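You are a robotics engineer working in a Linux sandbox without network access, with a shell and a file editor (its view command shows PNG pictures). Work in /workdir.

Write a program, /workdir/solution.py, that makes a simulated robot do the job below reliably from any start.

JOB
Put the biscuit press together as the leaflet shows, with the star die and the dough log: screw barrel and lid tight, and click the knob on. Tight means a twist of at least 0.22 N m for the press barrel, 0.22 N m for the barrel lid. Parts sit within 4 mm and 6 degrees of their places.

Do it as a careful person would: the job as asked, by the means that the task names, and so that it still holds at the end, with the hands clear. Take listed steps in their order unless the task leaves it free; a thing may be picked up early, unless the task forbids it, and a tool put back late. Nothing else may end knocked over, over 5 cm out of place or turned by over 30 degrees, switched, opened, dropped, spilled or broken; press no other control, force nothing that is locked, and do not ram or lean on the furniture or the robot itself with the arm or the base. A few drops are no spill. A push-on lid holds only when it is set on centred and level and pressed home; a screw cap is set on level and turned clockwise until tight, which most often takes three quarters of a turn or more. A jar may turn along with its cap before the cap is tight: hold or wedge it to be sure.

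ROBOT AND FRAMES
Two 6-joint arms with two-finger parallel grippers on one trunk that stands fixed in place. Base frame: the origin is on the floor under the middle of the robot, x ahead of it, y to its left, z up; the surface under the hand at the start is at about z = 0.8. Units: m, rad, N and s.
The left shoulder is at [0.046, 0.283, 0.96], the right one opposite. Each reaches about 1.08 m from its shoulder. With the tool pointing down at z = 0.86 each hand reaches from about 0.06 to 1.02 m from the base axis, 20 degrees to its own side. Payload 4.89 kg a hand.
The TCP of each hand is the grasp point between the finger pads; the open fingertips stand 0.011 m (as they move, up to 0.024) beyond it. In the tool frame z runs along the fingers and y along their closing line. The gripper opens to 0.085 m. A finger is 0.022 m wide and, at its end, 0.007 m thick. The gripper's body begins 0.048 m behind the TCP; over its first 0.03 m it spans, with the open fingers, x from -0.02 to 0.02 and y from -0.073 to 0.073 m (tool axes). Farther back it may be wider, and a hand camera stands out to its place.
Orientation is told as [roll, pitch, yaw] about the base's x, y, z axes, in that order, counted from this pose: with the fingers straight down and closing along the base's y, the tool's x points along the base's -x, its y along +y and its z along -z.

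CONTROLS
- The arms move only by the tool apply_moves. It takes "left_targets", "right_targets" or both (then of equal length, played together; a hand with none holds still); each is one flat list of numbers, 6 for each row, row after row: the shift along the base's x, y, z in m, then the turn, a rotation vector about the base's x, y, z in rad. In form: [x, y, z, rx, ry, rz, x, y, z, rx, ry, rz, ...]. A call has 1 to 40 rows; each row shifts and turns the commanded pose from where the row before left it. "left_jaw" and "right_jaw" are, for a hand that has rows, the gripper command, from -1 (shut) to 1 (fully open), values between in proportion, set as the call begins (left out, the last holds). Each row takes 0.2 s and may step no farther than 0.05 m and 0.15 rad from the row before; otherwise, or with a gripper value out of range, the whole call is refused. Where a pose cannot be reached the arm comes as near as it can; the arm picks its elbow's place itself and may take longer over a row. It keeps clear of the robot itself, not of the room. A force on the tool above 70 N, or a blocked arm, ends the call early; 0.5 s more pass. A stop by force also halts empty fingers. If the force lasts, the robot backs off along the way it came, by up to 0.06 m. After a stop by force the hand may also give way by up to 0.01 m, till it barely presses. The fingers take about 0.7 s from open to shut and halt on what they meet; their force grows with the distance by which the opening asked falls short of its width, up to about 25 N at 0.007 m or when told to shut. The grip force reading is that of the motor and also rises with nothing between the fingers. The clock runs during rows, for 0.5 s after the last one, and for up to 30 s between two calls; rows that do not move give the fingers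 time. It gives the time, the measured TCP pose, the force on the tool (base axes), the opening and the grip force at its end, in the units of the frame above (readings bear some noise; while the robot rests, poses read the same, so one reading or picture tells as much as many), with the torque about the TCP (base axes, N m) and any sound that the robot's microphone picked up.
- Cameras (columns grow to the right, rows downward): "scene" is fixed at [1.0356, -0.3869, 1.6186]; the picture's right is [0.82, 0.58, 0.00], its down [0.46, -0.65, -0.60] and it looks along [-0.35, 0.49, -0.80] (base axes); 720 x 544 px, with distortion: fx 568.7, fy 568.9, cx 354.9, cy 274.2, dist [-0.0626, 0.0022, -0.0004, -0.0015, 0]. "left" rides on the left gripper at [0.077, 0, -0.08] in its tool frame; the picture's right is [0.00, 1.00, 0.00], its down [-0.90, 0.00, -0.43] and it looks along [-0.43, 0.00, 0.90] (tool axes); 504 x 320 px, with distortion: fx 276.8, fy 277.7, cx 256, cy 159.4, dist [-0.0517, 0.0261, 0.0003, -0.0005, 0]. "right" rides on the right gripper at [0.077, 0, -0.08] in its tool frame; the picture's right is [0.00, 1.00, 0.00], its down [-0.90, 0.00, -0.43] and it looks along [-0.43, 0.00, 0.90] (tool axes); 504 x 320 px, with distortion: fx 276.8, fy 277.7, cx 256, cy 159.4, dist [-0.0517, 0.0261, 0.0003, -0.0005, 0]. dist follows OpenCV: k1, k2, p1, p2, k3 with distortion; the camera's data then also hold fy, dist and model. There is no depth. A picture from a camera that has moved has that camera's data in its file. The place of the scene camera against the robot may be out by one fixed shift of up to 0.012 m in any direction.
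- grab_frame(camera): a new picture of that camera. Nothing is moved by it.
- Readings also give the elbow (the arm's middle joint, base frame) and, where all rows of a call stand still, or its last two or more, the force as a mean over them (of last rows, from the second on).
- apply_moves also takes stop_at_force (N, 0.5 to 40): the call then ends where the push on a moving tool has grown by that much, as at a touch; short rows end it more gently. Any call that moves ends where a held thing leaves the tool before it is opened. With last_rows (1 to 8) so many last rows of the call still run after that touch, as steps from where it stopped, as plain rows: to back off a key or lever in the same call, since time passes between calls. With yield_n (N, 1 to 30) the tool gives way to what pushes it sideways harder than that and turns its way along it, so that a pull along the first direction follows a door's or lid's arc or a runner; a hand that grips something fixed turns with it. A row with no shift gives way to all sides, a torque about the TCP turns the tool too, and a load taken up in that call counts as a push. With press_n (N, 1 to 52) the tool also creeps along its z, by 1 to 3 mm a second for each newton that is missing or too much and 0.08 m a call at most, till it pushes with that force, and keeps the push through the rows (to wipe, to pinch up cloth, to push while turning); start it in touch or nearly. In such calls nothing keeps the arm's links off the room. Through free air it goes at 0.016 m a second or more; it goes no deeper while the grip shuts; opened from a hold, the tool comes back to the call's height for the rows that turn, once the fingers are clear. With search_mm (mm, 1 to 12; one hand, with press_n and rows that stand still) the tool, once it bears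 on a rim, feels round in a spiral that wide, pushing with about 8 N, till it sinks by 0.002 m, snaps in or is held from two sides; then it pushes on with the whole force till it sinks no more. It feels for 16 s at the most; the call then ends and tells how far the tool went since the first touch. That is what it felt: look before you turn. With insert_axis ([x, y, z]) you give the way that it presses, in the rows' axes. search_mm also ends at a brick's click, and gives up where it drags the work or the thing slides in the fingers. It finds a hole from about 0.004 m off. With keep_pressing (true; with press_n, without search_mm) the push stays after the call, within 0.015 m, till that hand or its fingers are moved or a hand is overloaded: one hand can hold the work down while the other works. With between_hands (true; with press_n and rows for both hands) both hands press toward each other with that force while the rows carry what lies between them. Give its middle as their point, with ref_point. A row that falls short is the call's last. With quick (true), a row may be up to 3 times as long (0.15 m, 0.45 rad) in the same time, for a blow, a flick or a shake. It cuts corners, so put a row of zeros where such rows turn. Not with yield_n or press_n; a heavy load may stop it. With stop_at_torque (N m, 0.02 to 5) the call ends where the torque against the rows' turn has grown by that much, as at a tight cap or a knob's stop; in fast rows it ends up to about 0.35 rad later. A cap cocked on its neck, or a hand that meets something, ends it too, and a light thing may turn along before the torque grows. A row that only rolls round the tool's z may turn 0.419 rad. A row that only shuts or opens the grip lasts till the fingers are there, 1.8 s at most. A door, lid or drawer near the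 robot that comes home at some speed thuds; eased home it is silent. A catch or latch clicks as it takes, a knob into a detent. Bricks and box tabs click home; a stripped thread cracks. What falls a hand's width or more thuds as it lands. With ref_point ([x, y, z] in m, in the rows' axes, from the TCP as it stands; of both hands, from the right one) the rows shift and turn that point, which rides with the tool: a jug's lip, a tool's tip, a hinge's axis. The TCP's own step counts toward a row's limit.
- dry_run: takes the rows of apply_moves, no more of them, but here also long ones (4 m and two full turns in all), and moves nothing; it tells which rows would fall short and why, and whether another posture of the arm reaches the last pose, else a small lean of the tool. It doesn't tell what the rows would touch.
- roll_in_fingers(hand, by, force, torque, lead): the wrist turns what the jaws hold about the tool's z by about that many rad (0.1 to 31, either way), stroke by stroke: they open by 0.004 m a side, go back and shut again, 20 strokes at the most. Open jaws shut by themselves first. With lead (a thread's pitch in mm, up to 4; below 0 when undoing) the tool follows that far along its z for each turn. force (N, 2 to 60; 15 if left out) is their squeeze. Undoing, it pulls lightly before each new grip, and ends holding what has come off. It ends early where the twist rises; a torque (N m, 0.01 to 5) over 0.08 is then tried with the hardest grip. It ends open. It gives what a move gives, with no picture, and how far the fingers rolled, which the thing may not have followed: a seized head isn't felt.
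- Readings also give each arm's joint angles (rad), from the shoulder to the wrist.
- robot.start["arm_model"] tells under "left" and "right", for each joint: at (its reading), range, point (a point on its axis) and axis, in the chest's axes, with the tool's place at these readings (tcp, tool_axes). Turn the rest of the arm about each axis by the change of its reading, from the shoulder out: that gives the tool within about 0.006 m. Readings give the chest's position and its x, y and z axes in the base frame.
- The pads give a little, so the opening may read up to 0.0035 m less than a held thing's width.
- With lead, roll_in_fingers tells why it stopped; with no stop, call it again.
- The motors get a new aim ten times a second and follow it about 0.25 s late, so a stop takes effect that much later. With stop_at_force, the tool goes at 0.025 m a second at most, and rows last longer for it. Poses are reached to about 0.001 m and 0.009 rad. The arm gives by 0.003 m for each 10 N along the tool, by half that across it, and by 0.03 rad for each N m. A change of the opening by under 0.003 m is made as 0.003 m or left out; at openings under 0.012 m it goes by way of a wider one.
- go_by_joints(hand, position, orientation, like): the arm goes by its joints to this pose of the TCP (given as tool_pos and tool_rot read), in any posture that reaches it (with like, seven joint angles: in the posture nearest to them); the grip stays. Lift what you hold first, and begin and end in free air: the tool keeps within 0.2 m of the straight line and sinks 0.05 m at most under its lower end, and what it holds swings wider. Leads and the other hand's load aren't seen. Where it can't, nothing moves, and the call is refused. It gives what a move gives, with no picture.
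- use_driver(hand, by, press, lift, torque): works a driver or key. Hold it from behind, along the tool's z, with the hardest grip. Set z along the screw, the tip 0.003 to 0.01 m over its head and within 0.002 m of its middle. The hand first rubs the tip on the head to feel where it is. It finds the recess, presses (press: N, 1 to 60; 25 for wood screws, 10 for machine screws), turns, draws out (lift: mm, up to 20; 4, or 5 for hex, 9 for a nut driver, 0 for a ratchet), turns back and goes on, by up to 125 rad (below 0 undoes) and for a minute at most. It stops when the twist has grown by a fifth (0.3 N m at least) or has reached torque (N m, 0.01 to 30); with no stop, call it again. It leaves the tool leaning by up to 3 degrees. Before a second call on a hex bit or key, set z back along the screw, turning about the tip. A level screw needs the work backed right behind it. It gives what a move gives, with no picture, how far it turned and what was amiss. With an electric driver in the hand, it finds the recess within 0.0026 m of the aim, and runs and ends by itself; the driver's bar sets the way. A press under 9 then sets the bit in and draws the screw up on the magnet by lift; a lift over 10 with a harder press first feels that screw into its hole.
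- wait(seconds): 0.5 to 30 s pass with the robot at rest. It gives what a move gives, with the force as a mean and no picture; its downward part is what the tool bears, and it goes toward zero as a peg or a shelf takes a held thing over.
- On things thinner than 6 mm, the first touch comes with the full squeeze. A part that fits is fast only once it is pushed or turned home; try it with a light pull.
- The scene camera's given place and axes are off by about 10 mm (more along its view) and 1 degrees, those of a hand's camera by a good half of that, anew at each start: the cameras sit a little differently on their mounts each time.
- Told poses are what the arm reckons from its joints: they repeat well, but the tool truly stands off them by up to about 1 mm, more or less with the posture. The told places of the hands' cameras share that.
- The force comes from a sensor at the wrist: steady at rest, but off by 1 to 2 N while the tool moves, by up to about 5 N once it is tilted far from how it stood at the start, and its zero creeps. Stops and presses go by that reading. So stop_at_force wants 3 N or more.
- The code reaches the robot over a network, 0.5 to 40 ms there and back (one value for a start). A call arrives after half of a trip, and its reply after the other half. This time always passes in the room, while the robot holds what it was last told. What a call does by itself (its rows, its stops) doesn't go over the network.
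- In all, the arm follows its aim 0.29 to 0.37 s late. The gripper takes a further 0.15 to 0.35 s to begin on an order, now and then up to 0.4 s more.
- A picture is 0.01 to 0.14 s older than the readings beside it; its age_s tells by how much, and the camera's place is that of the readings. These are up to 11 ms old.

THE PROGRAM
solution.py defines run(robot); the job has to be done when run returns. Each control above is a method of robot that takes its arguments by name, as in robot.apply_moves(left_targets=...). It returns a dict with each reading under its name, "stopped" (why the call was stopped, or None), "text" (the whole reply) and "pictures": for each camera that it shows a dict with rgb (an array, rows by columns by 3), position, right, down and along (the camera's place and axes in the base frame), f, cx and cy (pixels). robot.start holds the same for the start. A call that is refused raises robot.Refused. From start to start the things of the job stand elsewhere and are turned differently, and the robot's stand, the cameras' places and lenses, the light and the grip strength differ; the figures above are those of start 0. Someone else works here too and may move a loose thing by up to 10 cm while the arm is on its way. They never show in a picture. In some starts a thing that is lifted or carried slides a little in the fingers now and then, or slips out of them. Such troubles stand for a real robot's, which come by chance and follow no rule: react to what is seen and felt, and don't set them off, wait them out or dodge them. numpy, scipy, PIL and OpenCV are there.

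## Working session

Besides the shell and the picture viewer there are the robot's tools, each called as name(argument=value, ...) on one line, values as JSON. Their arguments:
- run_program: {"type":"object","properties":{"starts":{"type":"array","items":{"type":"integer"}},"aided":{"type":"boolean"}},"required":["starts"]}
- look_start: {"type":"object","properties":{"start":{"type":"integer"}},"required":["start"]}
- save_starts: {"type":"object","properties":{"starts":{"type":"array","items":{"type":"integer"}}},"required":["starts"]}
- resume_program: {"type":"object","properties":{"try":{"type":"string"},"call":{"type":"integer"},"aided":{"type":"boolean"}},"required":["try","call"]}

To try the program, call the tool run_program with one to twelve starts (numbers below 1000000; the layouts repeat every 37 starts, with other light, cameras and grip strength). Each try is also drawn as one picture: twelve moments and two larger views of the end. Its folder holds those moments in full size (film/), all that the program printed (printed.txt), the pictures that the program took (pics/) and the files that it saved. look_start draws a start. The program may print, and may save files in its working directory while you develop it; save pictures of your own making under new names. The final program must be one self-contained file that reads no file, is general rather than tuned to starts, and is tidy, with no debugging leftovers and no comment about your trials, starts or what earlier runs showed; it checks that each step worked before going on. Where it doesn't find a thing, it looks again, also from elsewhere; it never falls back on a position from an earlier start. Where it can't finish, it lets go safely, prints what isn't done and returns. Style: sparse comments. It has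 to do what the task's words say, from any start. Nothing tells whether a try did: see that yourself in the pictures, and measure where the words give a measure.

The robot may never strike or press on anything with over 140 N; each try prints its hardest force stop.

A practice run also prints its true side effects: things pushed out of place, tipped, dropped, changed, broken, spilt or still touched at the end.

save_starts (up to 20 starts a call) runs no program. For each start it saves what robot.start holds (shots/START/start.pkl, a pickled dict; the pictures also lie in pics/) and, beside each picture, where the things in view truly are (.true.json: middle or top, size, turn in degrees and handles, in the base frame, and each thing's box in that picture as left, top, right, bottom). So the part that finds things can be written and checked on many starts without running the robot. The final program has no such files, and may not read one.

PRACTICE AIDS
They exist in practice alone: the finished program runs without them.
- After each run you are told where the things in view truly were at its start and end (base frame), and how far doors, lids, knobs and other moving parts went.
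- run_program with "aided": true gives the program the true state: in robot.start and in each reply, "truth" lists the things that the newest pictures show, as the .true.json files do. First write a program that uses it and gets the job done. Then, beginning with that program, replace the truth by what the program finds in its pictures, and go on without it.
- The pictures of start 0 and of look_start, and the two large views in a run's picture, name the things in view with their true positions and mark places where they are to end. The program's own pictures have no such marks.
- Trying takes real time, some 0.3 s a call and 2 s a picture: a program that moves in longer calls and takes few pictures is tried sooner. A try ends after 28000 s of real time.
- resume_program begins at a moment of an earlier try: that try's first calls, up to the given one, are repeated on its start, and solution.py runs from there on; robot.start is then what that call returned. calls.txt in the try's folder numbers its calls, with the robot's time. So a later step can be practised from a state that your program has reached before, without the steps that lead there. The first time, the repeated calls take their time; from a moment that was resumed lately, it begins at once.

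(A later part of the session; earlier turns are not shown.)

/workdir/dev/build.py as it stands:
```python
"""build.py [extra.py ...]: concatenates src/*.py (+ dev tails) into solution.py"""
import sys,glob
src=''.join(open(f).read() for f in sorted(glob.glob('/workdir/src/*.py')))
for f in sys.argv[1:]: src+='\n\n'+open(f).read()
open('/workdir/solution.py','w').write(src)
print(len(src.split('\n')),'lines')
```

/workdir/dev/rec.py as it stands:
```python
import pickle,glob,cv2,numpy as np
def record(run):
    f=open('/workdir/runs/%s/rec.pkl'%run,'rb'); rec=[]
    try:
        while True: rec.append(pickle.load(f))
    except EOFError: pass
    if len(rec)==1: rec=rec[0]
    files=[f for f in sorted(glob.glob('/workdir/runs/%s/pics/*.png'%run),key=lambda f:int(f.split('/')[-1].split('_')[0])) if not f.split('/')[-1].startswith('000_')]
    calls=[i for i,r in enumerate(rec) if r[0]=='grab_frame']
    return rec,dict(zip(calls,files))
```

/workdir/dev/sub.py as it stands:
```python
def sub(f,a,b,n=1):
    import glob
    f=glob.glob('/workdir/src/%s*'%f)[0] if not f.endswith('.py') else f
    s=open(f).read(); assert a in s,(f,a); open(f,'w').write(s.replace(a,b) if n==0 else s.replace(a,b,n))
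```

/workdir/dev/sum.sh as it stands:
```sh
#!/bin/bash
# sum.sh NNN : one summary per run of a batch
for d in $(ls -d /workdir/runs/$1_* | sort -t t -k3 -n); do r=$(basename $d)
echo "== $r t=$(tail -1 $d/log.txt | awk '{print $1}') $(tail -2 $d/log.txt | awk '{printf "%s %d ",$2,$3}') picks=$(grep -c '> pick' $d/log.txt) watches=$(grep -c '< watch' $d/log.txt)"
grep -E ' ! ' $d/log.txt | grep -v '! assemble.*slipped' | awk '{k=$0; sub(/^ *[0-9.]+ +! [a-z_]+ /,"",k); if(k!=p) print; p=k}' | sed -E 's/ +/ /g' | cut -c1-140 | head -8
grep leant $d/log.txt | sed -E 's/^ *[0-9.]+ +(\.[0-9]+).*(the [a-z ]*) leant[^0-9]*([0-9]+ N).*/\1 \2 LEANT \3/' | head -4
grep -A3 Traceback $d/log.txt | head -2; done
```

run_program(starts=[87,95,101,108,113,80,88,90,82,96])

```text
start 87: the program ran to its end; ended at 1959 s after 663 calls; force stops 0; side effects: none; picture: runs/036_start87/film.png
truly, at the start (base frame, m): biscuit press stand middle [0.71, 0.12, 0.849], turned 90.0 degrees; star die middle [0.789, -0.11, 0.814], turned 78.0 degrees; chilled dough log middle [0.808, 0.077, 0.837], turned 37.0 degrees; press piston middle [0.66, 0.335, 0.849], turned -23.0 degrees; stop collar middle [0.878, -0.001, 0.82], turned -125.0 degrees; press barrel middle [0.737, 0.242, 0.842], turned -65.0 degrees; barrel lid middle [0.821, 0.266, 0.82], turned -102.0 degrees; press knob middle [0.871, 0.383, 0.814], turned -85.0 degrees; weighing scale middle [0.562, -0.3, 0.858], turned -90.0 degrees; flower die middle [0.655, -0.06, 0.818], turned 90.0 degrees; scale tare key middle [0.434, -0.34, 0.865], slid to -0.0 (shut 0.0, open 0.002); press leaflet middle [0.475, 0.11, 0.933], turned 90.0 degrees; dough block middle [0.525, 0.409, 0.811]; dough block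 middle [0.43, 0.392, 0.811]; ribbon die middle [0.8, 0.005, 0.818], turned 90.0 degrees; rough dough lump middle [0.43, 0.475, 0.814]
truly, at the end (base frame, m): biscuit press stand middle [0.711, 0.12, 0.849], turned 84.0 degrees; press piston middle [0.71, 0.121, 0.983], turned -62.0 degrees; stop collar middle [0.71, 0.12, 0.976], turned -114.0 degrees; press barrel middle [0.711, 0.12, 0.918], turned 83.0 degrees; barrel lid middle [0.711, 0.12, 0.959], turned -114.0 degrees; press knob middle [0.71, 0.121, 1.024], turned -147.0 degrees; scale power key middle [0.434, -0.391, 0.865], slid to -0.0 (shut 0.0, open 0.002); scale tare key middle [0.434, -0.34, 0.865], slid to -0.0 (shut 0.0, open 0.002); rough dough lump middle [0.43, 0.475, 0.814]; dough block middle [0.43, 0.392, 0.811]; dough ball middle [0.447, 0.559, 0.819]
truly, parts that move: scale tare key slides from 0 (shut) to 2 (open) mm: -0 at the start, -0 to -0 on the way, -0 at the end; scale power key slides from 0 (shut) to 2 (open) mm: -0 at the start, -0 to -0 on the way, -0 at the end
Looking again: the die has slipped out of the fingers
Looking again: the collar has slipped out of the fingers
The press is put together.

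start 95: the program ran to its end; ended at 1574 s after 543 calls; force stops 0; side effects: none; picture: runs/036_start95/film.png
truly, at the start (base frame, m): biscuit press stand middle [0.76, -0.03, 0.849], turned 90.0 degrees; star die middle [0.785, -0.21, 0.818], turned 90.0 degrees; chilled dough log middle [0.925, -0.15, 0.837], turned 99.0 degrees; press piston middle [0.866, 0.254, 0.837], turned -79.0 degrees; stop collar middle [0.856, -0.249, 0.82], turned -87.0 degrees; press barrel middle [0.745, 0.112, 0.842], turned -40.0 degrees; barrel lid middle [0.838, 0.168, 0.82], turned 163.0 degrees; press knob middle [0.94, 0.195, 0.816], turned 161.0 degrees; press leaflet middle [0.525, -0.04, 0.933], turned 90.0 degrees; flower die middle [0.705, -0.21, 0.818], turned 90.0 degrees; weighing scale middle [0.612, -0.45, 0.858], turned -90.0 degrees; scale tare key middle [0.484, -0.49, 0.865], slid to -0.0 (shut 0.0, open 0.002); dough block middle [0.479, 0.242, 0.811]; dough block middle [0.575, 0.259, 0.811]; rough dough lump middle [0.48, 0.325, 0.814]; dough ball middle [0.753, 0.255, 0.82]
truly, at the end (base frame, m): biscuit press stand middle [0.759, -0.03, 0.849], turned 87.0 degrees; press piston middle [0.758, -0.03, 0.983], turned -110.0 degrees; stop collar middle [0.758, -0.03, 0.976], turned -74.0 degrees; press barrel middle [0.759, -0.03, 0.918], turned 114.0 degrees; barrel lid middle [0.759, -0.03, 0.959], turned 154.0 degrees; press knob middle [0.758, -0.03, 1.024], turned 28.0 degrees; scale tare key middle [0.484, -0.49, 0.865], slid to -0.0 (shut 0.0, open 0.002); scale power key middle [0.484, -0.541, 0.865], slid to -0.0 (shut 0.0, open 0.002); dough ball middle [0.485, 0.48, 0.818]; dough ball middle [0.497, 0.409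, 0.819]
truly, parts that move: scale tare key slides from 0 (shut) to 2 (open) mm: -0 at the start, -0 to -0 on the way, -0 at the end; scale power key slides from 0 (shut) to 2 (open) mm: -0 at the start, -0 to -0 on the way, -0 at the end
The press is put together.

start 101: the program ran to its end; ended at 2029 s after 706 calls; force stops 0; side effects: none; picture: runs/036_start101/film.png
truly, at the start (base frame, m): biscuit press stand middle [0.76, -0.03, 0.849], turned 90.0 degrees; star die middle [0.785, -0.21, 0.818], turned 90.0 degrees; chilled dough log middle [0.854, -0.061, 0.837], turned -65.0 degrees; press piston middle [0.829, 0.231, 0.837], turned 8.0 degrees; stop collar middle [0.928, -0.066, 0.82], turned -49.0 degrees; press barrel middle [0.677, 0.133, 0.841], turned 147.0 degrees; barrel lid middle [0.801, 0.139, 0.82], turned 59.0 degrees; press knob middle [0.899, 0.247, 0.814], turned -61.0 degrees; weighing scale middle [0.612, -0.45, 0.858], turned -90.0 degrees; dough block middle [0.575, 0.259, 0.811]; press leaflet middle [0.525, -0.04, 0.933], turned 90.0 degrees; dough block middle [0.479, 0.242, 0.811]; flower die middle [0.705, -0.21, 0.818], turned 90.0 degrees; rough dough lump middle [0.48, 0.325, 0.814]; dough ball middle [0.753, 0.255, 0.82]; dough ball middle [0.678, 0.343, 0.817]
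truly, at the end (base frame, m): biscuit press stand middle [0.759, -0.03, 0.849], turned 81.0 degrees; press piston middle [0.759, -0.03, 0.983], turned 79.0 degrees; stop collar middle [0.759, -0.03, 0.976], turned -42.0 degrees; press barrel middle [0.759, -0.03, 0.918], turned 23.0 degrees; barrel lid middle [0.759, -0.03, 0.959], turned 50.0 degrees; press knob middle [0.759, -0.03, 1.024], turned -91.0 degrees; scale tare key middle [0.484, -0.49, 0.865], slid to -0.0 (shut 0.0, open 0.002); scale power key middle [0.484, -0.541, 0.865], slid to -0.0 (shut 0.0, open 0.002); dough ball middle [0.485, 0.48, 0.818]; dough ball middle [0.497, 0.409, 0.819]
truly, parts that move: scale tare key slides from 0 (shut) to 2 (open) mm: -0 at the start, -0 to -0 on the way, -0 at the end; scale power key slides from 0 (shut) to 2 (open) mm: -0 at the start, -0 to -0 on the way, -0 at the end
Looking again: the piston has slipped out of the fingers
Looking again: the piston has slipped out of the fingers
The press is put together.

start 108: the program ran to its end; ended at 1355 s after 480 calls; force stops 0; side effects: none; picture: runs/036_start108/film.png
truly, at the start (base frame, m): biscuit press stand middle [0.81, 0.02, 0.849], turned 90.0 degrees; star die middle [0.956, -0.024, 0.818], turned 42.0 degrees; chilled dough log middle [0.844, -0.179, 0.837], turned 169.0 degrees; press piston middle [0.907, 0.302, 0.837], turned -54.0 degrees; stop collar middle [0.84, -0.084, 0.82], turned 49.0 degrees; press barrel middle [0.765, 0.155, 0.856], turned 90.0 degrees; barrel lid middle [0.923, 0.213, 0.82], turned -69.0 degrees; press knob middle [0.967, 0.063, 0.826], turned 44.0 degrees; press leaflet middle [0.575, 0.004, 0.933], turned 90.0 degrees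; dough block middle [0.529, 0.292, 0.811]; scale tare key middle [0.534, -0.44, 0.865], slid to -0.0 (shut 0.0, open 0.002); dough block middle [0.625, 0.309, 0.811]; weighing scale middle [0.662, -0.4, 0.858], turned -90.0 degrees; flower die middle [0.755, -0.16, 0.818], turned 90.0 degrees; rough dough lump middle [0.53, 0.375, 0.814]; scale power key middle [0.534, -0.491, 0.865], slid to -0.0 (shut 0.0, open 0.002)
truly, at the end (base frame, m): biscuit press stand middle [0.811, 0.02, 0.849], turned 84.0 degrees; press piston middle [0.811, 0.02, 0.983], turned -80.0 degrees; stop collar middle [0.811, 0.02, 0.976], turned 101.0 degrees; press barrel middle [0.811, 0.02, 0.918], turned 80.0 degrees; barrel lid middle [0.811, 0.02, 0.959], turned -73.0 degrees; press knob middle [0.811, 0.02, 1.024], turned 49.0 degrees; scale tare key middle [0.534, -0.44, 0.865], slid to -0.0 (shut 0.0, open 0.002); scale power key middle [0.534, -0.491, 0.865], slid to -0.0 (shut 0.0, open 0.002)
truly, parts that move: scale tare key slides from 0 (shut) to 2 (open) mm: -0 at the start, -0 to -0 on the way, -0 at the end; scale power key slides from 0 (shut) to 2 (open) mm: -0 at the start, -0 to -0 on the way, -0 at the end
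The press is put together.

start 113: the program ran to its end; ended at 1475 s after 513 calls; force stops 0; side effects: none; picture: runs/036_start113/film.png
truly, at the start (base frame, m): biscuit press stand middle [0.71, 0.12, 0.849], turned 90.0 degrees; star die middle [0.794, -0.106, 0.816], turned -107.0 degrees; chilled dough log middle [0.875, -0.078, 0.837], turned 71.0 degrees; press piston middle [0.74, 0.305, 0.849], turned 90.0 degrees; stop collar middle [0.869, -0.003, 0.82], turned 149.0 degrees; press barrel middle [0.647, 0.274, 0.842], turned -50.0 degrees; barrel lid middle [0.823, 0.32, 0.82], turned 65.0 degrees; press knob middle [0.854, 0.199, 0.826], turned 4.0 degrees; weighing scale middle [0.562, -0.3, 0.858], turned -90.0 degrees; press leaflet middle [0.475, 0.11, 0.933], turned 90.0 degrees; flower die middle [0.655, -0.06, 0.818], turned 90.0 degrees; scale tare key middle [0.434, -0.34, 0.865], slid to -0.0 (shut 0.0, open 0.002); scale power key middle [0.434, -0.391, 0.865], slid to -0.0 (shut 0.0, open 0.002); dough block middle [0.43, 0.392, 0.811]; dough block middle [0.525, 0.409, 0.811]; wooden biscuit press middle [0.835, -0.355, 0.843], turned -90.0 degrees
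truly, at the end (base frame, m): biscuit press stand middle [0.71, 0.12, 0.849], turned 85.0 degrees; press piston middle [0.711, 0.121, 0.983], turned 77.0 degrees; stop collar middle [0.711, 0.121, 0.976], turned 157.0 degrees; press barrel middle [0.71, 0.12, 0.918], turned 102.0 degrees; barrel lid middle [0.71, 0.12, 0.959], turned 45.0 degrees; press knob middle [0.711, 0.121, 1.024], turned -8.0 degrees; scale power key middle [0.434, -0.391, 0.865], slid to -0.0 (shut 0.0, open 0.002); scale tare key middle [0.434, -0.34, 0.865], slid to -0.0 (shut 0.0, open 0.002); rough dough lump middle [0.43, 0.475, 0.814]; dough block middle [0.43, 0.392, 0.811]; dough ball middle [0.447, 0.559, 0.819]
truly, parts that move: scale tare key slides from 0 (shut) to 2 (open) mm: -0 at the start, -0 to -0 on the way, -0 at the end; scale power key slides from 0 (shut) to 2 (open) mm: -0 at the start, -0 to -0 on the way, -0 at the end
The press is put together.

start 80: the program ran to its end; ended at 2045 s after 691 calls; force stops 0; side effects: none; picture: runs/036_start80/film.png
truly, at the start (base frame, m): biscuit press stand middle [0.76, 0.07, 0.849], turned 90.0 degrees; star die middle [0.789, -0.121, 0.818], turned 33.0 degrees; chilled dough log middle [0.678, -0.039, 0.837], turned -64.0 degrees; press piston middle [0.783, 0.314, 0.842], turned -8.0 degrees; stop collar middle [0.766, -0.024, 0.82], turned -66.0 degrees; press barrel middle [0.677, 0.252, 0.842], turned 96.0 degrees; barrel lid middle [0.865, 0.126, 0.82], turned -21.0 degrees; press knob middle [0.967, -0.031, 0.814], turned 139.0 degrees; weighing scale middle [0.612, -0.35, 0.858], turned -90.0 degrees; flower die middle [0.705, -0.11, 0.818], turned 90.0 degrees; press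 leaflet middle [0.525, 0.06, 0.933], turned 90.0 degrees; dough block middle [0.575, 0.359, 0.811]; dough block middle [0.48, 0.342, 0.811]; dough ball middle [0.753, 0.355, 0.82]; rough dough lump middle [0.48, 0.425, 0.814]; dough ball middle [0.678, 0.443, 0.817]
truly, at the end (base frame, m): biscuit press stand middle [0.76, 0.071, 0.849], turned 82.0 degrees; press piston middle [0.76, 0.071, 0.983], turned -120.0 degrees; stop collar middle [0.761, 0.071, 0.976], turned -41.0 degrees; press barrel middle [0.76, 0.071, 0.918], turned 56.0 degrees; barrel lid middle [0.76, 0.071, 0.959], turned -30.0 degrees; press knob middle [0.76, 0.071, 1.024], turned 140.0 degrees; scale power key middle [0.484, -0.441, 0.865], slid to -0.0 (shut 0.0, open 0.002); scale tare key middle [0.484, -0.39, 0.865], slid to -0.0 (shut 0.0, open 0.002); rough dough lump middle [0.48, 0.425, 0.814]; dough ball middle [0.497, 0.509, 0.819]
truly, parts that move: scale power key slides from 0 (shut) to 2 (open) mm: -0 at the start, -0 to -0 on the way, -0 at the end; scale tare key slides from 0 (shut) to 2 (open) mm: -0 at the start, -0 to -0 on the way, -0 at the end
Looking again: the die has slipped out of the fingers
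Looking again: the die has slipped out of the fingers
The press is put together.

start 88: the program ran to its end; ended at 1629 s after 565 calls; force stops 0; side effects: none; picture: runs/036_start88/film.png
truly, at the start (base frame, m): biscuit press stand middle [0.76, 0.02, 0.849], turned 90.0 degrees; star die middle [0.816, -0.167, 0.818], turned -36.0 degrees; chilled dough log middle [0.745, -0.09, 0.837], turned 90.0 degrees; press piston middle [0.731, 0.193, 0.849], turned 66.0 degrees; stop collar middle [0.632, -0.015, 0.811], turned -92.0 degrees; press barrel middle [0.881, 0.234, 0.839], turned 46.0 degrees; barrel lid middle [0.835, 0.13, 0.82], turned 90.0 degrees; press knob middle [0.953, 0.193, 0.814], turned 170.0 degrees; flower die middle [0.705, -0.16, 0.818], turned 90.0 degrees; press leaflet middle [0.525, 0.01, 0.933], turned 90.0 degrees; weighing scale middle [0.612, -0.4, 0.858], turned -90.0 degrees; scale tare key middle [0.484, -0.44, 0.865], slid to -0.0 (shut 0.0, open 0.002); dough block middle [0.479, 0.292, 0.811]; ribbon die middle [0.85, -0.095, 0.818], turned 90.0 degrees; dough block middle [0.575, 0.309, 0.811]; rough dough lump middle [0.48, 0.375, 0.814]
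truly, at the end (base frame, m): biscuit press stand middle [0.76, 0.02, 0.849], turned 89.0 degrees; press piston middle [0.76, 0.019, 0.983], turned 56.0 degrees; stop collar middle [0.76, 0.019, 0.976], turned -156.0 degrees; press barrel middle [0.76, 0.02, 0.918], turned -103.0 degrees; barrel lid middle [0.76, 0.02, 0.959], turned 62.0 degrees; press knob middle [0.76, 0.019, 1.024], turned 155.0 degrees; scale tare key middle [0.484, -0.44, 0.865], slid to -0.0 (shut 0.0, open 0.002); scale power key middle [0.484, -0.491, 0.865], slid to -0.0 (shut 0.0, open 0.002); dough ball middle [0.497, 0.459, 0.819]; dough ball middle [0.485, 0.53, 0.818]
truly, parts that move: scale tare key slides from 0 (shut) to 2 (open) mm: -0 at the start, -0 to -0 on the way, -0 at the end; scale power key slides from 0 (shut) to 2 (open) mm: -0 at the start, -0 to -0 on the way, -0 at the end
The press is put together.

start 90: the program ran to its end; ended at 1681 s after 590 calls; force stops 0; side effects: none; picture: runs/036_start90/film.png
truly, at the start (base frame, m): biscuit press stand middle [0.835, -0.046, 0.849], turned -178.0 degrees; star die middle [0.695, -0.1, 0.818], turned -74.0 degrees; chilled dough log middle [0.807, -0.226, 0.837], turned -171.0 degrees; press piston middle [0.821, 0.188, 0.849], turned -147.0 degrees; stop collar middle [0.877, -0.236, 0.82], turned 155.0 degrees; press barrel middle [0.706, 0.145, 0.842], turned -135.0 degrees; barrel lid middle [0.832, 0.101, 0.82], turned -176.0 degrees; press knob middle [0.923, 0.086, 0.826], turned 66.0 degrees; scale tare key middle [0.484, -0.49, 0.865], slid to -0.0 (shut 0.0, open 0.002); press leaflet middle [0.525, -0.04, 0.933], turned 90.0 degrees; weighing scale middle [0.612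, -0.45, 0.858], turned -90.0 degrees; scale power key middle [0.484, -0.541, 0.865], slid to -0.0 (shut 0.0, open 0.002); dough block middle [0.479, 0.242, 0.811]; dough block middle [0.575, 0.259, 0.811]; flower die middle [0.735, -0.212, 0.818], turned 92.0 degrees; rough dough lump middle [0.48, 0.325, 0.814]
truly, at the end (base frame, m): biscuit press stand middle [0.834, -0.046, 0.849], turned -180.0 degrees; press piston middle [0.835, -0.046, 0.983], turned -168.0 degrees; stop collar middle [0.835, -0.046, 0.976], turned 169.0 degrees; press barrel middle [0.834, -0.046, 0.918], turned 97.0 degrees; barrel lid middle [0.834, -0.046, 0.959], turned 176.0 degrees; press knob middle [0.835, -0.046, 1.024], turned 43.0 degrees; scale tare key middle [0.484, -0.49, 0.865], slid to -0.0 (shut 0.0, open 0.002); scale power key middle [0.484, -0.541, 0.865], slid to -0.0 (shut 0.0, open 0.002); dough ball middle [0.485, 0.48, 0.818]; dough ball middle [0.497, 0.409, 0.819]
truly, parts that move: scale tare key slides from 0 (shut) to 2 (open) mm: -0 at the start, -0 to -0 on the way, -0 at the end; scale power key slides from 0 (shut) to 2 (open) mm: -0 at the start, -0 to -0 on the way, -0 at the end
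Looking again: the barrel has slipped out of the fingers
The press is put together.

start 82: the program ran to its end; ended at 1740 s after 604 calls; force stops 0; side effects: none; picture: runs/036_start82/film.png
truly, at the start (base frame, m): biscuit press stand middle [0.715, -0.078, 0.849], turned 91.0 degrees; star die middle [0.83, -0.293, 0.818], turned 95.0 degrees; chilled dough log middle [0.624, -0.101, 0.837], turned 97.0 degrees; press piston middle [0.735, 0.204, 0.813], turned 175.0 degrees; stop collar middle [0.85, -0.14, 0.82], turned -7.0 degrees; press barrel middle [0.63, 0.104, 0.842], turned -71.0 degrees; barrel lid middle [0.735, 0.063, 0.82], turned 31.0 degrees; press knob middle [0.904, 0.157, 0.814], turned 117.0 degrees; dough block middle [0.525, 0.209, 0.811]; dough block middle [0.429, 0.192, 0.811]; rough dough lump middle [0.43, 0.275, 0.814]; dough ball middle [0.628, 0.293, 0.817]; dough ball middle [0.529, 0.353, 0.819]; press leaflet middle [0.475, -0.09, 0.933], turned 90.0 degrees; dough ball middle [0.703, 0.205, 0.82]; dough ball middle [0.447, 0.359, 0.819]
truly, at the end (base frame, m): biscuit press stand middle [0.716, -0.078, 0.849], turned 89.0 degrees; press piston middle [0.717, -0.078, 0.983], turned -20.0 degrees; stop collar middle [0.717, -0.077, 0.976], turned -5.0 degrees; press barrel middle [0.716, -0.078, 0.918], turned 84.0 degrees; barrel lid middle [0.716, -0.078, 0.959], turned 51.0 degrees; press knob middle [0.717, -0.078, 1.024], turned 73.0 degrees; scale tare key middle [0.434, -0.54, 0.865], slid to -0.0 (shut 0.0, open 0.002); scale power key middle [0.434, -0.591, 0.865], slid to -0.0 (shut 0.0, open 0.002); dough ball middle [0.431, 0.512, 0.818]; dough ball middle [0.435, 0.43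, 0.818]; dough ball middle [0.447, 0.359, 0.819]; weighing scale middle [0.562, -0.5, 0.858], turned -90.0 degrees; dough ball middle [0.506, 0.417, 0.818]
truly, parts that move: scale tare key slides from 0 (shut) to 2 (open) mm: -0 at the start, -0 to -0 on the way, -0 at the end; scale power key slides from 0 (shut) to 2 (open) mm: -0 at the start, -0 to -0 on the way, -0 at the end
The press is put together.

start 96: the program ran to its end; ended at 1453 s after 542 calls; force stops 0; side effects: none; picture: runs/036_start96/film.png
truly, at the start (base frame, m): biscuit press stand middle [0.76, 0.02, 0.849], turned 90.0 degrees; star die middle [0.785, -0.16, 0.818], turned 90.0 degrees; chilled dough log middle [0.764, -0.09, 0.837], turned 177.0 degrees; press piston middle [0.695, 0.264, 0.842], turned 98.0 degrees; stop collar middle [0.908, -0.212, 0.814], turned 174.0 degrees; press barrel middle [0.872, 0.215, 0.841], turned 73.0 degrees; barrel lid middle [0.857, 0.301, 0.808], turned -152.0 degrees; press knob middle [0.972, 0.198, 0.814], turned 55.0 degrees; weighing scale middle [0.612, -0.4, 0.858], turned -90.0 degrees; scale tare key middle [0.484, -0.44, 0.865], slid to -0.0 (shut 0.0, open 0.002); flower die middle [0.705, -0.16, 0.818], turned 90.0 degrees; scale power key middle [0.484, -0.491, 0.865], slid to -0.0 (shut 0.0, open 0.002); press leaflet middle [0.525, 0.01, 0.933], turned 90.0 degrees; dough block middle [0.575, 0.309, 0.811]; dough block middle [0.479, 0.292, 0.811]; rough dough lump middle [0.48, 0.375, 0.814]
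truly, at the end (base frame, m): biscuit press stand middle [0.76, 0.02, 0.849], turned 89.0 degrees; press piston middle [0.76, 0.02, 0.983], turned -5.0 degrees; stop collar middle [0.76, 0.021, 0.976], turned -96.0 degrees; press barrel middle [0.76, 0.02, 0.918], turned 58.0 degrees; barrel lid middle [0.76, 0.02, 0.959], turned -168.0 degrees; press knob middle [0.76, 0.02, 1.024], turned 56.0 degrees; scale tare key middle [0.484, -0.44, 0.865], slid to -0.0 (shut 0.0, open 0.002); scale power key middle [0.484, -0.491, 0.865], slid to -0.0 (shut 0.0, open 0.002); dough ball middle [0.497, 0.459, 0.819]; dough ball middle [0.485, 0.53, 0.818]
truly, parts that move: scale tare key slides from 0 (shut) to 2 (open) mm: -0 at the start, -0 to -0 on the way, -0 at the end; scale power key slides from 0 (shut) to 2 (open) mm: -0 at the start, -0 to -0 on the way, -0 at the end
The press is put together.
```

```bash
cd /workdir; dev/sum.sh 036 | cut -c1-200
```

```text
== 036_start80 t=2045.2 cpu 310 maxrss 309  picks=10 watches=17
 235.2 ! pick the die has slipped out of the fingers
== 036_start82 t=1739.6 cpu 297 maxrss 296  picks=10 watches=19
== 036_start87 t=1959.1 cpu 261 maxrss 306  picks=10 watches=16
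 231.8 ! insert the die has slipped out of the fingers
1430.6 ! pick the collar has slipped out of the fingers
== 036_start88 t=1628.6 cpu 251 maxrss 295  picks=10 watches=19
== 036_start90 t=1680.8 cpu 232 maxrss 300  picks=9 watches=16
 414.9 ! pick the barrel has slipped out of the fingers
== 036_start95 t=1574.1 cpu 193 maxrss 301  picks=9 watches=17
== 036_start96 t=1453.5 cpu 184 maxrss 301  picks=8 watches=17
== 036_start101 t=2028.8 cpu 287 maxrss 302  picks=12 watches=17
 764.2 ! insert the piston has slipped out of the fingers
1218.2 ! pick the piston is not between the fingers
== 036_start108 t=1355.0 cpu 152 maxrss 295  picks=7 watches=15
== 036_start113 t=1475.3 cpu 189 maxrss 293  picks=8 watches=16
```

```bash
cd /workdir; ls runs | tail -12
cat src/00_head.py src/10_arm.py src/30_view.py
```

```text
034_start76
035_start53
036_start101
036_start108
036_start113
036_start80
036_start82
036_start87
036_start88
036_start90
036_start95
036_start96
"""Assembles the biscuit press: die, barrel, dough log, piston, lid, collar, knob."""
from contextlib import suppress
from dataclasses import dataclass
from functools import cache
from itertools import product

import cv2
import numpy as np
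from scipy import ndimage, sparse
from scipy.spatial.transform import Rotation

X, Y, Z = np.eye(3)
TOOL_DOWN = np.diag([-1.0, 1.0, -1.0])
TABLE = 0.8
MM = 0.001


class Trouble(Exception):
    """A step went wrong in a way that a new look and another try may mend."""


class Moved(Trouble):
    """A part is not where it was last seen."""


def unit(v):
    v = np.asarray(v, float)
    return v / np.maximum(np.linalg.norm(v, axis=-1, keepdims=True), 1e-12)


def spin(rotvec):
    return Rotation.from_rotvec(rotvec).as_matrix()


def frame(rot=np.eye(3), pos=(0, 0, 0)):
    rot, pos = np.asarray(rot), np.asarray(pos)
    pose = np.zeros(np.broadcast_shapes(rot.shape[:-2], pos.shape[:-1]) + (4, 4))
    pose[..., :3, :3], pose[..., :3, 3], pose[..., 3, 3] = rot, pos, 1
    return pose


def inv(pose):
    return np.linalg.inv(pose)


def carry(pose, points):
    return points @ np.swapaxes(pose[..., :3, :3], -1, -2) + pose[..., None, :3, 3]


def shifted(pose, offset):
    return frame(pos=offset) @ pose


def nudged(pose, step):
    """The pose after a shift and a turn about its own origin, both in base axes."""
    return frame(spin(step[3:]) @ pose[:3, :3], pose[:3, 3] + step[:3])


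def difference(a, b):
    turn = Rotation.from_matrix(b[:3, :3] @ a[:3, :3].T).as_rotvec()
    return np.r_[b[:3, 3] - a[:3, 3], turn]


def angle(a, b):
    return np.arccos(np.clip(np.sum(unit(a) * unit(b), -1), -1, 1))


def heading(yaw):
    return np.stack([np.cos(yaw), np.sin(yaw), np.zeros_like(yaw)], -1)


def turn_between(a, b):
    axis = np.cross(a, b)
    if np.linalg.norm(axis) < 1e-9:
        axis = np.cross(a, X if abs(a[0]) < 0.9 else Y)
    return spin(unit(axis) * angle(a, b))


def along(axis, pos):
    return frame(turn_between(Z, unit(axis)), pos)


# ---------------------------------------------------------------- the robot's body

OPEN = 0.085
CAMERA_AT = np.array([0.077, 0.0, -0.08])
CAMERA_MOUNT = frame(np.array([[0, 1, 0], [-0.903, 0, -0.43], [-0.43, 0, 0.903]]).T, CAMERA_AT)


def tip_reach(gap):
    """How far the fingertips stand beyond the TCP; the linkage swings them forward as they shut."""
    return np.sqrt(0.0575 ** 2 - (0.037 - (OPEN - gap) / 2) ** 2) - 0.0335


def beads(a, b, radius, count):
    points = np.linspace(a, b, count)
    return np.concatenate([points, np.full(points.shape[:-1] + (1,), radius)], -1)


def finger_spheres(gap):
    tip, side = tip_reach(gap), gap / 2
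    spheres = [beads((x, side + y, tip - MM), (x, side + y + lean, tip - 0.036), MM, 6)
               for x in (-0.01, -0.005, 0, 0.005, 0.01) for y, lean in ((MM, 0), (0.0065, 0.004))]
    spheres += [beads((x, side + 0.011, tip - 0.01), (x, side + 0.012, tip - 0.03), 2 * MM, 3) for x in (-0.005, 0.005)]
    knuckle = (side + 0.025, tip - 0.051)
    driver = (0.062 - (OPEN - gap) * 0.06, -0.089 + (OPEN - gap) * 0.28)
    for x in (-1, 1):
        spheres += [beads((x * 0.008, side + 0.01, tip - 0.04), (x * 0.008, *knuckle), 0.006, 3),
                    beads((x * 0.007, *knuckle), (x * 0.007, *driver), 0.007, 5),
                    beads((x * 0.015, side + 0.007, tip - 0.046), (x * 0.015, 0.013, -0.077), 0.005, 5)]
    spheres = np.concatenate(spheres)
    return np.concatenate([spheres, spheres * (1, -1, 1, 1)])


def hand_spheres(gap):
    camera = carry(CAMERA_MOUNT, np.array(list(product((-0.009, 0.009), (-0.007, 0.007), (-0.012,)))))
    return np.concatenate([
        finger_spheres(gap),
        beads((0, -0.01, -0.068), (0, 0.01, -0.068), 0.021, 3),
        beads((0, -0.022, -0.09), (0, 0.022, -0.09), 0.026, 2),
        beads((0, 0, -0.115), (0, 0, -0.265), 0.043, 6),
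        beads((-0.046, -0.009, -0.085), (-0.046, -0.009, -0.112), 0.018, 2),
        beads((-0.046, 0.009, -0.085), (-0.046, 0.009, -0.112), 0.018, 2),
        beads((0.04, 0, -0.12), (0.07, 0, -0.105), 0.014, 3),
        np.c_[camera, np.full(4, 0.016)]])


HAND_BULK = np.r_[beads((0, 0, -0.07), (0, 0, -0.265), 0.05, 6), beads((0, -0.035, -0.02), (0, 0.035, -0.02), 0.035, 2),
                  beads((-0.045, 0, -0.1), (0.08, 0, -0.09), 0.028, 2)]
OWN_FAR_LINKS = 18


def carry_spheres(pose, spheres):
    centres = carry(pose, spheres[:, :3])
    return np.concatenate([centres, np.broadcast_to(spheres[:, 3:], centres.shape[:-1] + (1,))], -1)


def apart(a, b):
    """The least distance between two sets of spheres."""
    a, b = np.float32(a), np.float32(b)
    squares = (np.sum(a[..., :, None, :3] ** 2, -1) + np.sum(b[..., None, :, :3] ** 2, -1)
               - 2 * a[..., :3] @ np.swapaxes(b[..., :3], -1, -2))
    return ((np.sqrt(np.abs(squares)) - b[..., None, :, 3]).min(-1) - a[..., 3]).min(-1)


class Linkage:
    """Closed-form kinematics of one arm, elbow up and wrist as at the start."""

    def __init__(self, model, chest, sign):
        points, across = np.array(model["point"]), np.array(model["axis"][1])
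        self.sign = sign
        self.base = points[0] + chest
        self.upper = np.linalg.norm(np.cross(points[3] - points[1], across))
        self.fore = np.linalg.norm(points[4] - points[3])
        self.wrist = abs((points[6] - points[5]) @ model["axis"][5])
        self.offset = (points[6] - points[0]) @ across
        self.hand = (np.array(model["tcp"]) - points[5]) @ model["tool_axes"][2]
        self.low, self.high = np.delete(model["range"], 2, 0).T + [[0.06], [-0.06]]
        self.low[2], self.low[4], self.high[4] = 0.14, 0.1, 2.65

    def solve(self, pose):
        """Joint angles for tool poses, NaN where there are none."""
        tool_x, tool_z = pose[..., :3, 0], pose[..., :3, 2]
        centre = pose[..., :3, 3] - self.hand * tool_z - self.base
        with np.errstate(invalid="ignore"):
            pan = (np.arctan2(centre[..., 1], centre[..., 0])
                   - np.arcsin(self.offset / np.hypot(centre[..., 0], centre[..., 1])))
            out, side = heading(pan), heading(pan + np.pi / 2)
            pitch = np.arctan2(-np.sum(tool_z * out, -1), -tool_z[..., 2])
            r = np.sum(centre * out, -1) - self.wrist * np.cos(pitch)
            h = centre[..., 2] + self.wrist * np.sin(pitch)
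            elbow = np.arccos((r * r + h * h - self.upper ** 2 - self.fore ** 2) / (2 * self.upper * self.fore))
            lift = np.arctan2(r, h) - np.arctan2(self.fore * np.sin(elbow), self.upper + self.fore * np.cos(elbow))
            back = np.sin(pitch)[..., None] * Z - np.cos(pitch)[..., None] * out
            roll = np.arctan2(np.sum(np.cross(back, tool_x) * tool_z, -1), np.sum(back * tool_x, -1))
            q = np.stack([self.sign * pan, lift, elbow, lift + elbow - pitch,
                          angle(tool_z, self.sign * side), self.sign * roll], -1)
            return np.where(np.all((q > self.low) & (q < self.high), -1)[..., None], q, np.nan)

    def chain(self, q):
        pan, lift, elbow, wrist, bend, roll = (q[..., i, None] for i in range(6))
        out, side = heading(self.sign * pan[..., 0]), heading(self.sign * pan[..., 0] + np.pi / 2)
        pitch = lift + elbow - wrist
        ahead = np.cos(pitch) * out - np.sin(pitch) * Z
        tool_z = self.sign * side * np.cos(bend) - (np.sin(pitch) * out + np.cos(pitch) * Z) * np.sin(bend)
        tool_x = -ahead * np.cos(roll) - np.cross(tool_z, ahead) * np.sin(self.sign * roll)
        first = self.base + self.upper * (np.sin(lift) * out + np.cos(lift) * Z)
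        second = first + self.fore * (np.sin(lift + elbow) * out + np.cos(lift + elbow) * Z)
        tcp = second + self.offset * side + self.wrist * ahead + self.hand * tool_z
        pose = frame(np.stack([tool_x, np.cross(tool_z, tool_x), tool_z], -1), tcp)
        return pose, first, second, self.offset * side, ahead

    def pose(self, q):
        return self.chain(q)[0]

    def spheres(self, q):
        _, elbow, wrist, offset, ahead = self.chain(q)
        shoulder, housing = self.base + offset, 0.13 * (self.base - elbow)
        links = [beads(shoulder, elbow + offset + housing, 0.062, 6),
                 beads(elbow + 1.2 * offset, elbow + 0.9 * offset, 0.086, 2),
                 beads(elbow + 1.2 * offset + housing, elbow + 0.9 * offset + housing, 0.086, 2),
                 beads(elbow + 0.4 * offset, elbow, 0.07, 2),
                 beads(elbow, wrist, 0.06, 9),
                 beads(wrist - 0.1 * offset, wrist + 0.2 * offset, 0.068, 2),
                 beads(wrist + 0.6 * offset, wrist + offset, 0.052, 3),
                 beads(wrist + offset - 0.02 * ahead, wrist + offset + self.wrist * ahead, 0.052, 4)]
        return np.moveaxis(np.concatenate(links), 0, -2)


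# ---------------------------------------------------------------- pictures

BOARD_RGB = np.array([90, 120, 146])
ANY = (-999, 999)
COLOURS = {  # ranges of hue in degrees, of saturation and of log brightness
    "red": ((-12, 17), (0.2, 9), ANY),
    "brown": ((17, 45), (0.2, 9), ANY),
    "tan": ((46, 66), (0.24, 9), ANY),
    "yellow": ((66, 112), (0.2, 9), ANY),
    "green": ((122, 188), (0.2, 9), ANY),
    "blue": ((195, 240), (0.18, 9), ANY),
    "black": (ANY, (-1, 0.17), (0, 4.6)),
    "grey": (ANY, (-1, 0.17), (4.25, 9)),
    "white": (ANY, (-1, 0.17), (4.7, 9)),
}
MARCH = np.geomspace(0.002, 0.16, 32)


def within(value, limits, softness):
    return np.clip(0.5 + np.minimum(value - limits[0], limits[1] - value) / softness, 0, 1)


def colour_maps(rgb):
    r, g, b = np.moveaxis(np.log(np.maximum(rgb, 0) + 12), -1, 0)
    hue, saturation = (np.degrees(np.arctan2(g - b, r - g)) + 60) % 360 - 60, np.hypot(g - b, r - g)
    level = (r + g + b) / 3
    return {name: np.uint8(255 * within(hue, hues, 6) * within(saturation, spans, 0.08) * within(level, levels, 0.25))
            for name, (hues, spans, levels) in COLOURS.items()}


class View:
    """One picture, freed of distortion, with the robot's own body masked out."""

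    def __init__(self, room, camera):
        picture = room.robot.grab_frame(camera=camera)["pictures"][camera]
        self.room, self.camera = room, camera
        self.told = frame(np.array([picture["right"], picture["down"], picture["along"]]).T, picture["position"])
        self.focal = np.array([picture["f"], picture.get("fy", picture["f"])])
        self.centre = np.array([picture["cx"], picture["cy"]])
        lens = np.vstack([np.c_[np.diag(self.focal), self.centre], Z])
        size, distortion = picture["rgb"].shape[1::-1], np.array(picture.get("dist", np.zeros(5)))
        maps = cv2.initUndistortRectifyMap(lens, distortion, None, lens, size, cv2.CV_32FC1)
        rgb = cv2.remap(np.float32(picture["rgb"]), *maps, cv2.INTER_CUBIC, borderMode=cv2.BORDER_REPLICATE)
        smooth = cv2.GaussianBlur(rgb, (0, 0), 0.6)
        self.slopes = [np.int16(cv2.Scharr(smooth, cv2.CV_32F, *order)) for order in ((1, 0), (0, 1))]
        self.open = self.past_robot(rgb.shape[:2])
        bluish = (smooth[..., 2] > 1.35 * smooth[..., 0]) & (smooth[..., 1] > 1.15 * smooth[..., 0]) & (self.open > 0)
        if camera not in room.gains and bluish.sum() > 4000:
            room.gains[camera] = np.float32(BOARD_RGB / np.median(smooth[bluish], 0))
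        self.colours = colour_maps(smooth * room.gains.get(camera, 1))

    def past_robot(self, size):
        mask = np.zeros(size, np.uint8)
        mask[3:-3, 3:-3] = 1
        for arm in self.room.arms:
            spheres = np.r_[arm.hand(arm.pose), arm.linkage.spheres(arm.joints) + (0, 0, 0, 0.008)]
            depth = carry(inv(self.pose), spheres[:, :3])[:, 2]
            margin = 0.012 if self.camera == "scene" else 0.0025
            for pixel, radius, z in zip(self.project(spheres[:, :3]), spheres[:, 3], depth):
                if z > 1.5 * radius + 0.02:
                    cv2.circle(mask, np.int32(pixel.round()), int((radius + margin) * self.focal[0] / z) + 1, 0, -1)
        return mask

    def past(self, things):
        mask = self.open.copy()
        for thing in things:
            points = carry(thing.pose, thing.shape.samples[thing.shape.crease, 0])
            points = points[(points - self.eye) @ self.pose[:3, 2] > 0.03]
            if len(points):
                cv2.fillConvexPoly(mask, cv2.convexHull(np.int32(self.project(points).round())), 0)
        return mask

    @property
    def pose(self):
        return self.told @ self.room.mounts[self.camera]

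    @property
    def eye(self):
        return self.pose[:3, 3]

    def project(self, points):
        pose = self.pose
        local = (points - pose[:3, 3]) @ pose[:3, :3]
        return np.clip(local[..., :2] / np.maximum(local[..., 2:], 1e-6), -9, 9) * self.focal + self.centre

    def sample(self, image, pixels):
        grid = np.float32(pixels).reshape(len(pixels), -1, 2)
        return cv2.remap(image, grid, None, cv2.INTER_LINEAR).reshape(pixels.shape[:-1] + image.shape[2:])

    def tint(self, colour, pixels):
        return self.sample(self.colours[colour], pixels) / 255

    def sees(self, points):
        return self.sample(self.open, self.project(points)) > 0

    def hidden(self, points, things):
        sight = unit(self.eye - points)
        hidden = np.zeros(len(points), bool)
        for thing in things:
            miss = np.linalg.norm(np.cross(thing.middle - points, sight), axis=1)
            near = np.flatnonzero(~hidden & (miss < thing.shape.reach))
            if len(near):
                rays = points[near, None] + MARCH[:, None] * sight[near, None]
                hidden[near] = thing.distance(rays).min(1) < -0.3 * MM
        return hidden

    def edges(self, thing, others=(), rough=False):
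        """The thing's edges as this view shows them (rough: a few samples of the outline), or None."""
        shape = thing.shape
        toward = (self.eye - thing.foot) @ thing.pose[:3, :3] - shape.samples[:, 0]
        facing = np.einsum("nkj,nj->kn", shape.samples[:, 2:], toward) > 0
        outline = facing[0] != facing[1]
        shown = np.flatnonzero(outline if rough else outline | shape.crease & facing[0])
        shown = shown[::1 + rough * (len(shown) // 100)]
        shown = shown[self.sees(carry(thing.pose, shape.samples[shown, 0]))]
        blockers = [thing, *(other for other in others if other.name != thing.name)]
        shown = shown[~self.hidden(carry(thing.pose, shape.samples[shown, 0]), blockers)]
        return Edges(self, thing, shape.samples[shown], outline[shown], rough) if len(shown) > 5 else None


class Edges:
    """Samples of a thing's edges in one view, and the search for them across their direction."""

    def __init__(self, view, thing, samples, outline, rough):
        self.view, self.outline, self.rough = view, outline, rough
        self.colour, self.size = thing.shape.colour, thing.shape.reach
        self.points = carry(thing.pose, samples[:, 0])
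        self.pixels = view.project(self.points)
        moves = (view.project(self.points[:, None] + 1e-5 * np.eye(3)) - self.pixels[:, None]) / 1e-5
        rot = thing.pose[:3, :3]
        across = unit(np.einsum("nj,njk->nk", samples[:, 1] @ rot.T, moves))[:, ::-1] * (1, -1)
        outward = np.einsum("nj,njk,nk->n", (samples[:, 2] + samples[:, 3]) @ rot.T, moves, across)
        self.across = across * np.where(outward < 0, -1, 1)[:, None]
        self.rates = np.einsum("njk,nk->nj", moves, self.across)

    def beside(self, steps):
        return self.pixels[:, None] + np.array(steps)[:, None] * self.across[:, None]

    def tint(self, steps):
        return self.view.tint(self.colour, self.beside(steps))

    def search(self, reach):
        """How far off the best edge within so many pixels lies, and how much to trust it."""
        step = max(0.5, reach / 16)
        steps = np.arange(-reach - 2 * step, reach + 2.1 * step, step)
        if self.rough:
            strength = clear = 15 * np.maximum(self.tint(steps - 3 * step) - self.tint(steps + 3 * step), 0)
        else:
            gx, gy = (self.view.sample(slope, self.beside(steps)) / 32 for slope in self.view.slopes)
            nx, ny = self.across.T[:, :, None, None]
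            strength = np.linalg.norm(gx * nx + gy * ny, axis=-1)
            clear = np.maximum(strength - 2 * np.linalg.norm(gx * ny - gy * nx, axis=-1), 0)
        here, before, after = strength[:, 2:-2], strength[:, :-4], strength[:, 4:]
        peak = (here >= strength[:, 1:-3]) & (here > strength[:, 3:-1])
        quality = peak * (clear * self.view.sample(self.view.open, self.beside(steps)))[:, 2:-2]
        best = np.arange(len(here)), np.argmax(np.sqrt(quality) * np.exp(-(steps[2:-2] / reach) ** 2), 1)
        bend = np.maximum(2 * here[best] - before[best] - after[best], 1e-3)
        offsets = steps[2:-2][best[1]] + step * np.clip((after[best] - before[best]) / bend, -1, 1)
        return offsets, quality[best] ** 2 / (quality[best] ** 2 + 16)

    def sharpness(self):
        offsets, weights = self.search(2)
        return weights * np.exp(-(offsets / 1.2) ** 2)

    def pull(self, reach):
        """Rates, offsets and weights in units of the reach, which is in pixels or, where rough, in mm."""
        if self.rough:
            reach = max(4.0, min(reach * MM, self.size) * np.linalg.norm(self.rates, axis=1).mean())
        offsets, weights = self.search(reach)
        return self.rates / reach, offsets / reach, weights
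```

```bash
cd /workdir; for r in 036_start108 036_start87 036_start101; do echo == $r; grep -E 'roll|snap|torque asked|twist' runs/$r/log.txt | cut -c1-330; done; echo; cd dev; python3 - <<'E'
from rec import record
rec,_=record('036_start108')
for i,(k,a,q) in enumerate(rec):
    if k=='roll_in_fingers':
        print(i,[l for l in q['text'].split('\n') if not l.startswith(('left_','right_','chest','time'))], q[a['hand']+'_wrist_torque'])
E
```

```text
== 036_start108
 487.2    .152 l 0 {'by': 20, 'force': 25, 'torque': 0.32, 'lead': 3} [810.3 20.1 952.6] F [-0.3 -0.2 -0.5] g 71.5 ['fingers rolled: 12.235', 'strokes: 7', 'stopped: the twist at the wrist rose to the torque asked for']
 501.2    .153 l 0 {'by': 20, 'force': 25, 'torque': 0.32, 'lead': 3} [810.0 20.5 953.0] F [0.4 0.0 -0.7] g 71.5 ['fingers rolled: 0.0', 'strokes: 2', 'stopped: the twist at the wrist rose to the torque asked for']
 979.2    .339 l 0 {'by': 20, 'force': 25, 'torque': 0.32, 'lead': 3} [810.9 20.4 975.9] F [-1.0 -1.3 -1.0] g 71.5 ['fingers rolled: 12.427', 'strokes: 7', 'stopped: the twist at the wrist rose to the torque asked for']
 992.0    .340 l 0 {'by': 20, 'force': 25, 'torque': 0.32, 'lead': 3} [810.8 20.4 976.4] F [-0.7 -0.9 -1.1] g 71.5 ['fingers rolled: 0.0', 'strokes: 2', 'stopped: the twist at the wrist rose to the torque asked for']
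1315.3     .467 r 3  [815.4 22.6 1062.9] F [1.3 0.1 18.2] g 0.0 ['heard: snap']
== 036_start87
 812.7    .255 l 0 {'by': 20, 'force': 25, 'torque': 0.32, 'lead': 3} [709.9 119.7 951.6] F [0.3 0.8 0.3] g 72.8 ['fingers rolled: 12.392', 'strokes: 7', 'stopped: the twist at the wrist rose to the torque asked for']
 826.3    .256 l 0 {'by': 20, 'force': 25, 'torque': 0.32, 'lead': 3} [709.7 119.8 951.7] F [0.6 0.3 0.1] g 71.7 ['fingers rolled: 0.0', 'strokes: 2', 'stopped: the twist at the wrist rose to the torque asked for']
1343.8    .445 l 0 {'by': 20, 'force': 25, 'torque': 0.32, 'lead': 3} [711.0 119.9 975.5] F [-0.1 0.7 0.7] g 72.1 ['fingers rolled: 12.392', 'strokes: 7', 'stopped: the twist at the wrist rose to the torque asked for']
1356.8    .446 l 0 {'by': 20, 'force': 25, 'torque': 0.32, 'lead': 3} [711.0 119.8 975.8] F [-0.3 0.4 0.9] g 71.7 ['fingers rolled: 0.0', 'strokes: 2', 'stopped: the twist at the wrist rose to the torque asked for']
1922.1     .650 r 3  [716.2 120.7 1062.5] F [1.8 -2.3 17.6] g 0.0 ['heard: snap']
== 036_start101
 550.5    .182 r 0 {'by': 20, 'force': 25, 'torque': 0.32, 'lead': 3} [760.1 -29.9 952.6] F [0.6 -0.3 -0.4] g 72.4 ['fingers rolled: 12.462', 'strokes: 7', 'stopped: the twist at the wrist rose to the torque asked for']
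 563.9    .183 r 0 {'by': 20, 'force': 25, 'torque': 0.32, 'lead': 3} [760.3 -30.4 952.8] F [0.4 -0.4 0.6] g 72.8 ['fingers rolled: 0.0', 'strokes: 2', 'stopped: the twist at the wrist rose to the torque asked for']
1648.8    .556 r 0 {'by': 20, 'force': 25, 'torque': 0.32, 'lead': 3} [760.3 -29.3 976.7] F [0.9 0.7 -0.9] g 71.7 ['fingers rolled: 12.462', 'strokes: 7', 'stopped: the twist at the wrist rose to the torque asked for']
1661.6    .557 r 0 {'by': 20, 'force': 25, 'torque': 0.32, 'lead': 3} [760.3 -29.3 977.1] F [0.5 0.8 -0.5] g 71.7 ['fingers rolled: 0.0', 'strokes: 2', 'stopped: the twist at the wrist rose to the torque asked for']
1993.4     .693 l 3  [763.9 -32.2 1062.9] F [0.1 -0.4 18.8] g 0.0 ['heard: snap']

152 ['fingers rolled: 12.235', 'strokes: 7', 'stopped: the twist at the wrist rose to the torque asked for'] [0.02, -0.05, -0.01]
153 ['fingers rolled: 0.0', 'strokes: 2', 'stopped: the twist at the wrist rose to the torque asked for'] [0.0, 0.06, -0.01]
339 ['fingers rolled: 12.427', 'strokes: 7', 'stopped: the twist at the wrist rose to the torque asked for'] [0.18, -0.14, -0.02]
340 ['fingers rolled: 0.0', 'strokes: 2', 'stopped: the twist at the wrist rose to the torque asked for'] [0.12, -0.11, -0.01]
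```

```bash
cd /workdir/dev; python3 - <<'E'
from sub import sub
sub('10','"""Closed-form kinematics of one arm, elbow up and wrist as at the start."""','"""Closed-form kinematics of one arm in its elbow-up posture."""')
sub('80','# ---------------------------------------------------------------- from start to end','# ---------------------------------------------------------------- the steps in their order')
E
cd ..; python3 dev/build.py; python3 -m py_compile solution.py && echo compiled; awk 'length>120{print FILENAME": "FNR}' solution.py; echo "-- file access / leftovers:"; grep -nE 'open\(|pickle|truth|import os|imread|imwrite|TODO|debug' solution.py; echo "-- prints:"; grep -n 'print(' solution.py; echo "-- comments:"; grep -n '#' solution.py | grep -v -- '-----' | cut -c1-160; md5sum solution.py; cp solution.py dev/final_a.py
```

```text
1864 lines
compiled
-- file access / leftovers:
-- prints:
1857:            print(f"Looking again: {trouble}")
1862:        print(f"The hands may not be clear: {trouble}")
1863:    print("Not done: " + ", ".join(left) if left else "The press is put together.")
-- comments:
337:COLOURS = {  # ranges of hue in degrees, of saturation and of log brightness
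612:WAISTS = {"knob": 0.0203, "lid": 0.0082}  # turned over about this height, these parts keep much the same outline
802:           (0.12, 0.08, 0), (0.33, 0.15, 0))  # up, toward the shoulder, back along the tool
814:        self.lost, self.phantoms = [], []  # parts that may have been left on the press, and the room kept for them
1247:    clear: float       # above this it is free of the press
1248:    entry: float       # here it meets its seat, bore or rod
1249:    release: float     # here it is let go
1250:    sure: float        # below this it has surely gone in
1251:    rest: float        # here it comes to rest
1673:THREADS = {"barrel": (62, 78), "lid": (139, 23.5)}  # height of the foot when tight, and of the TCP above the foot
d2018d6ab665de76499f7e3c92d46a1e  solution.py
```

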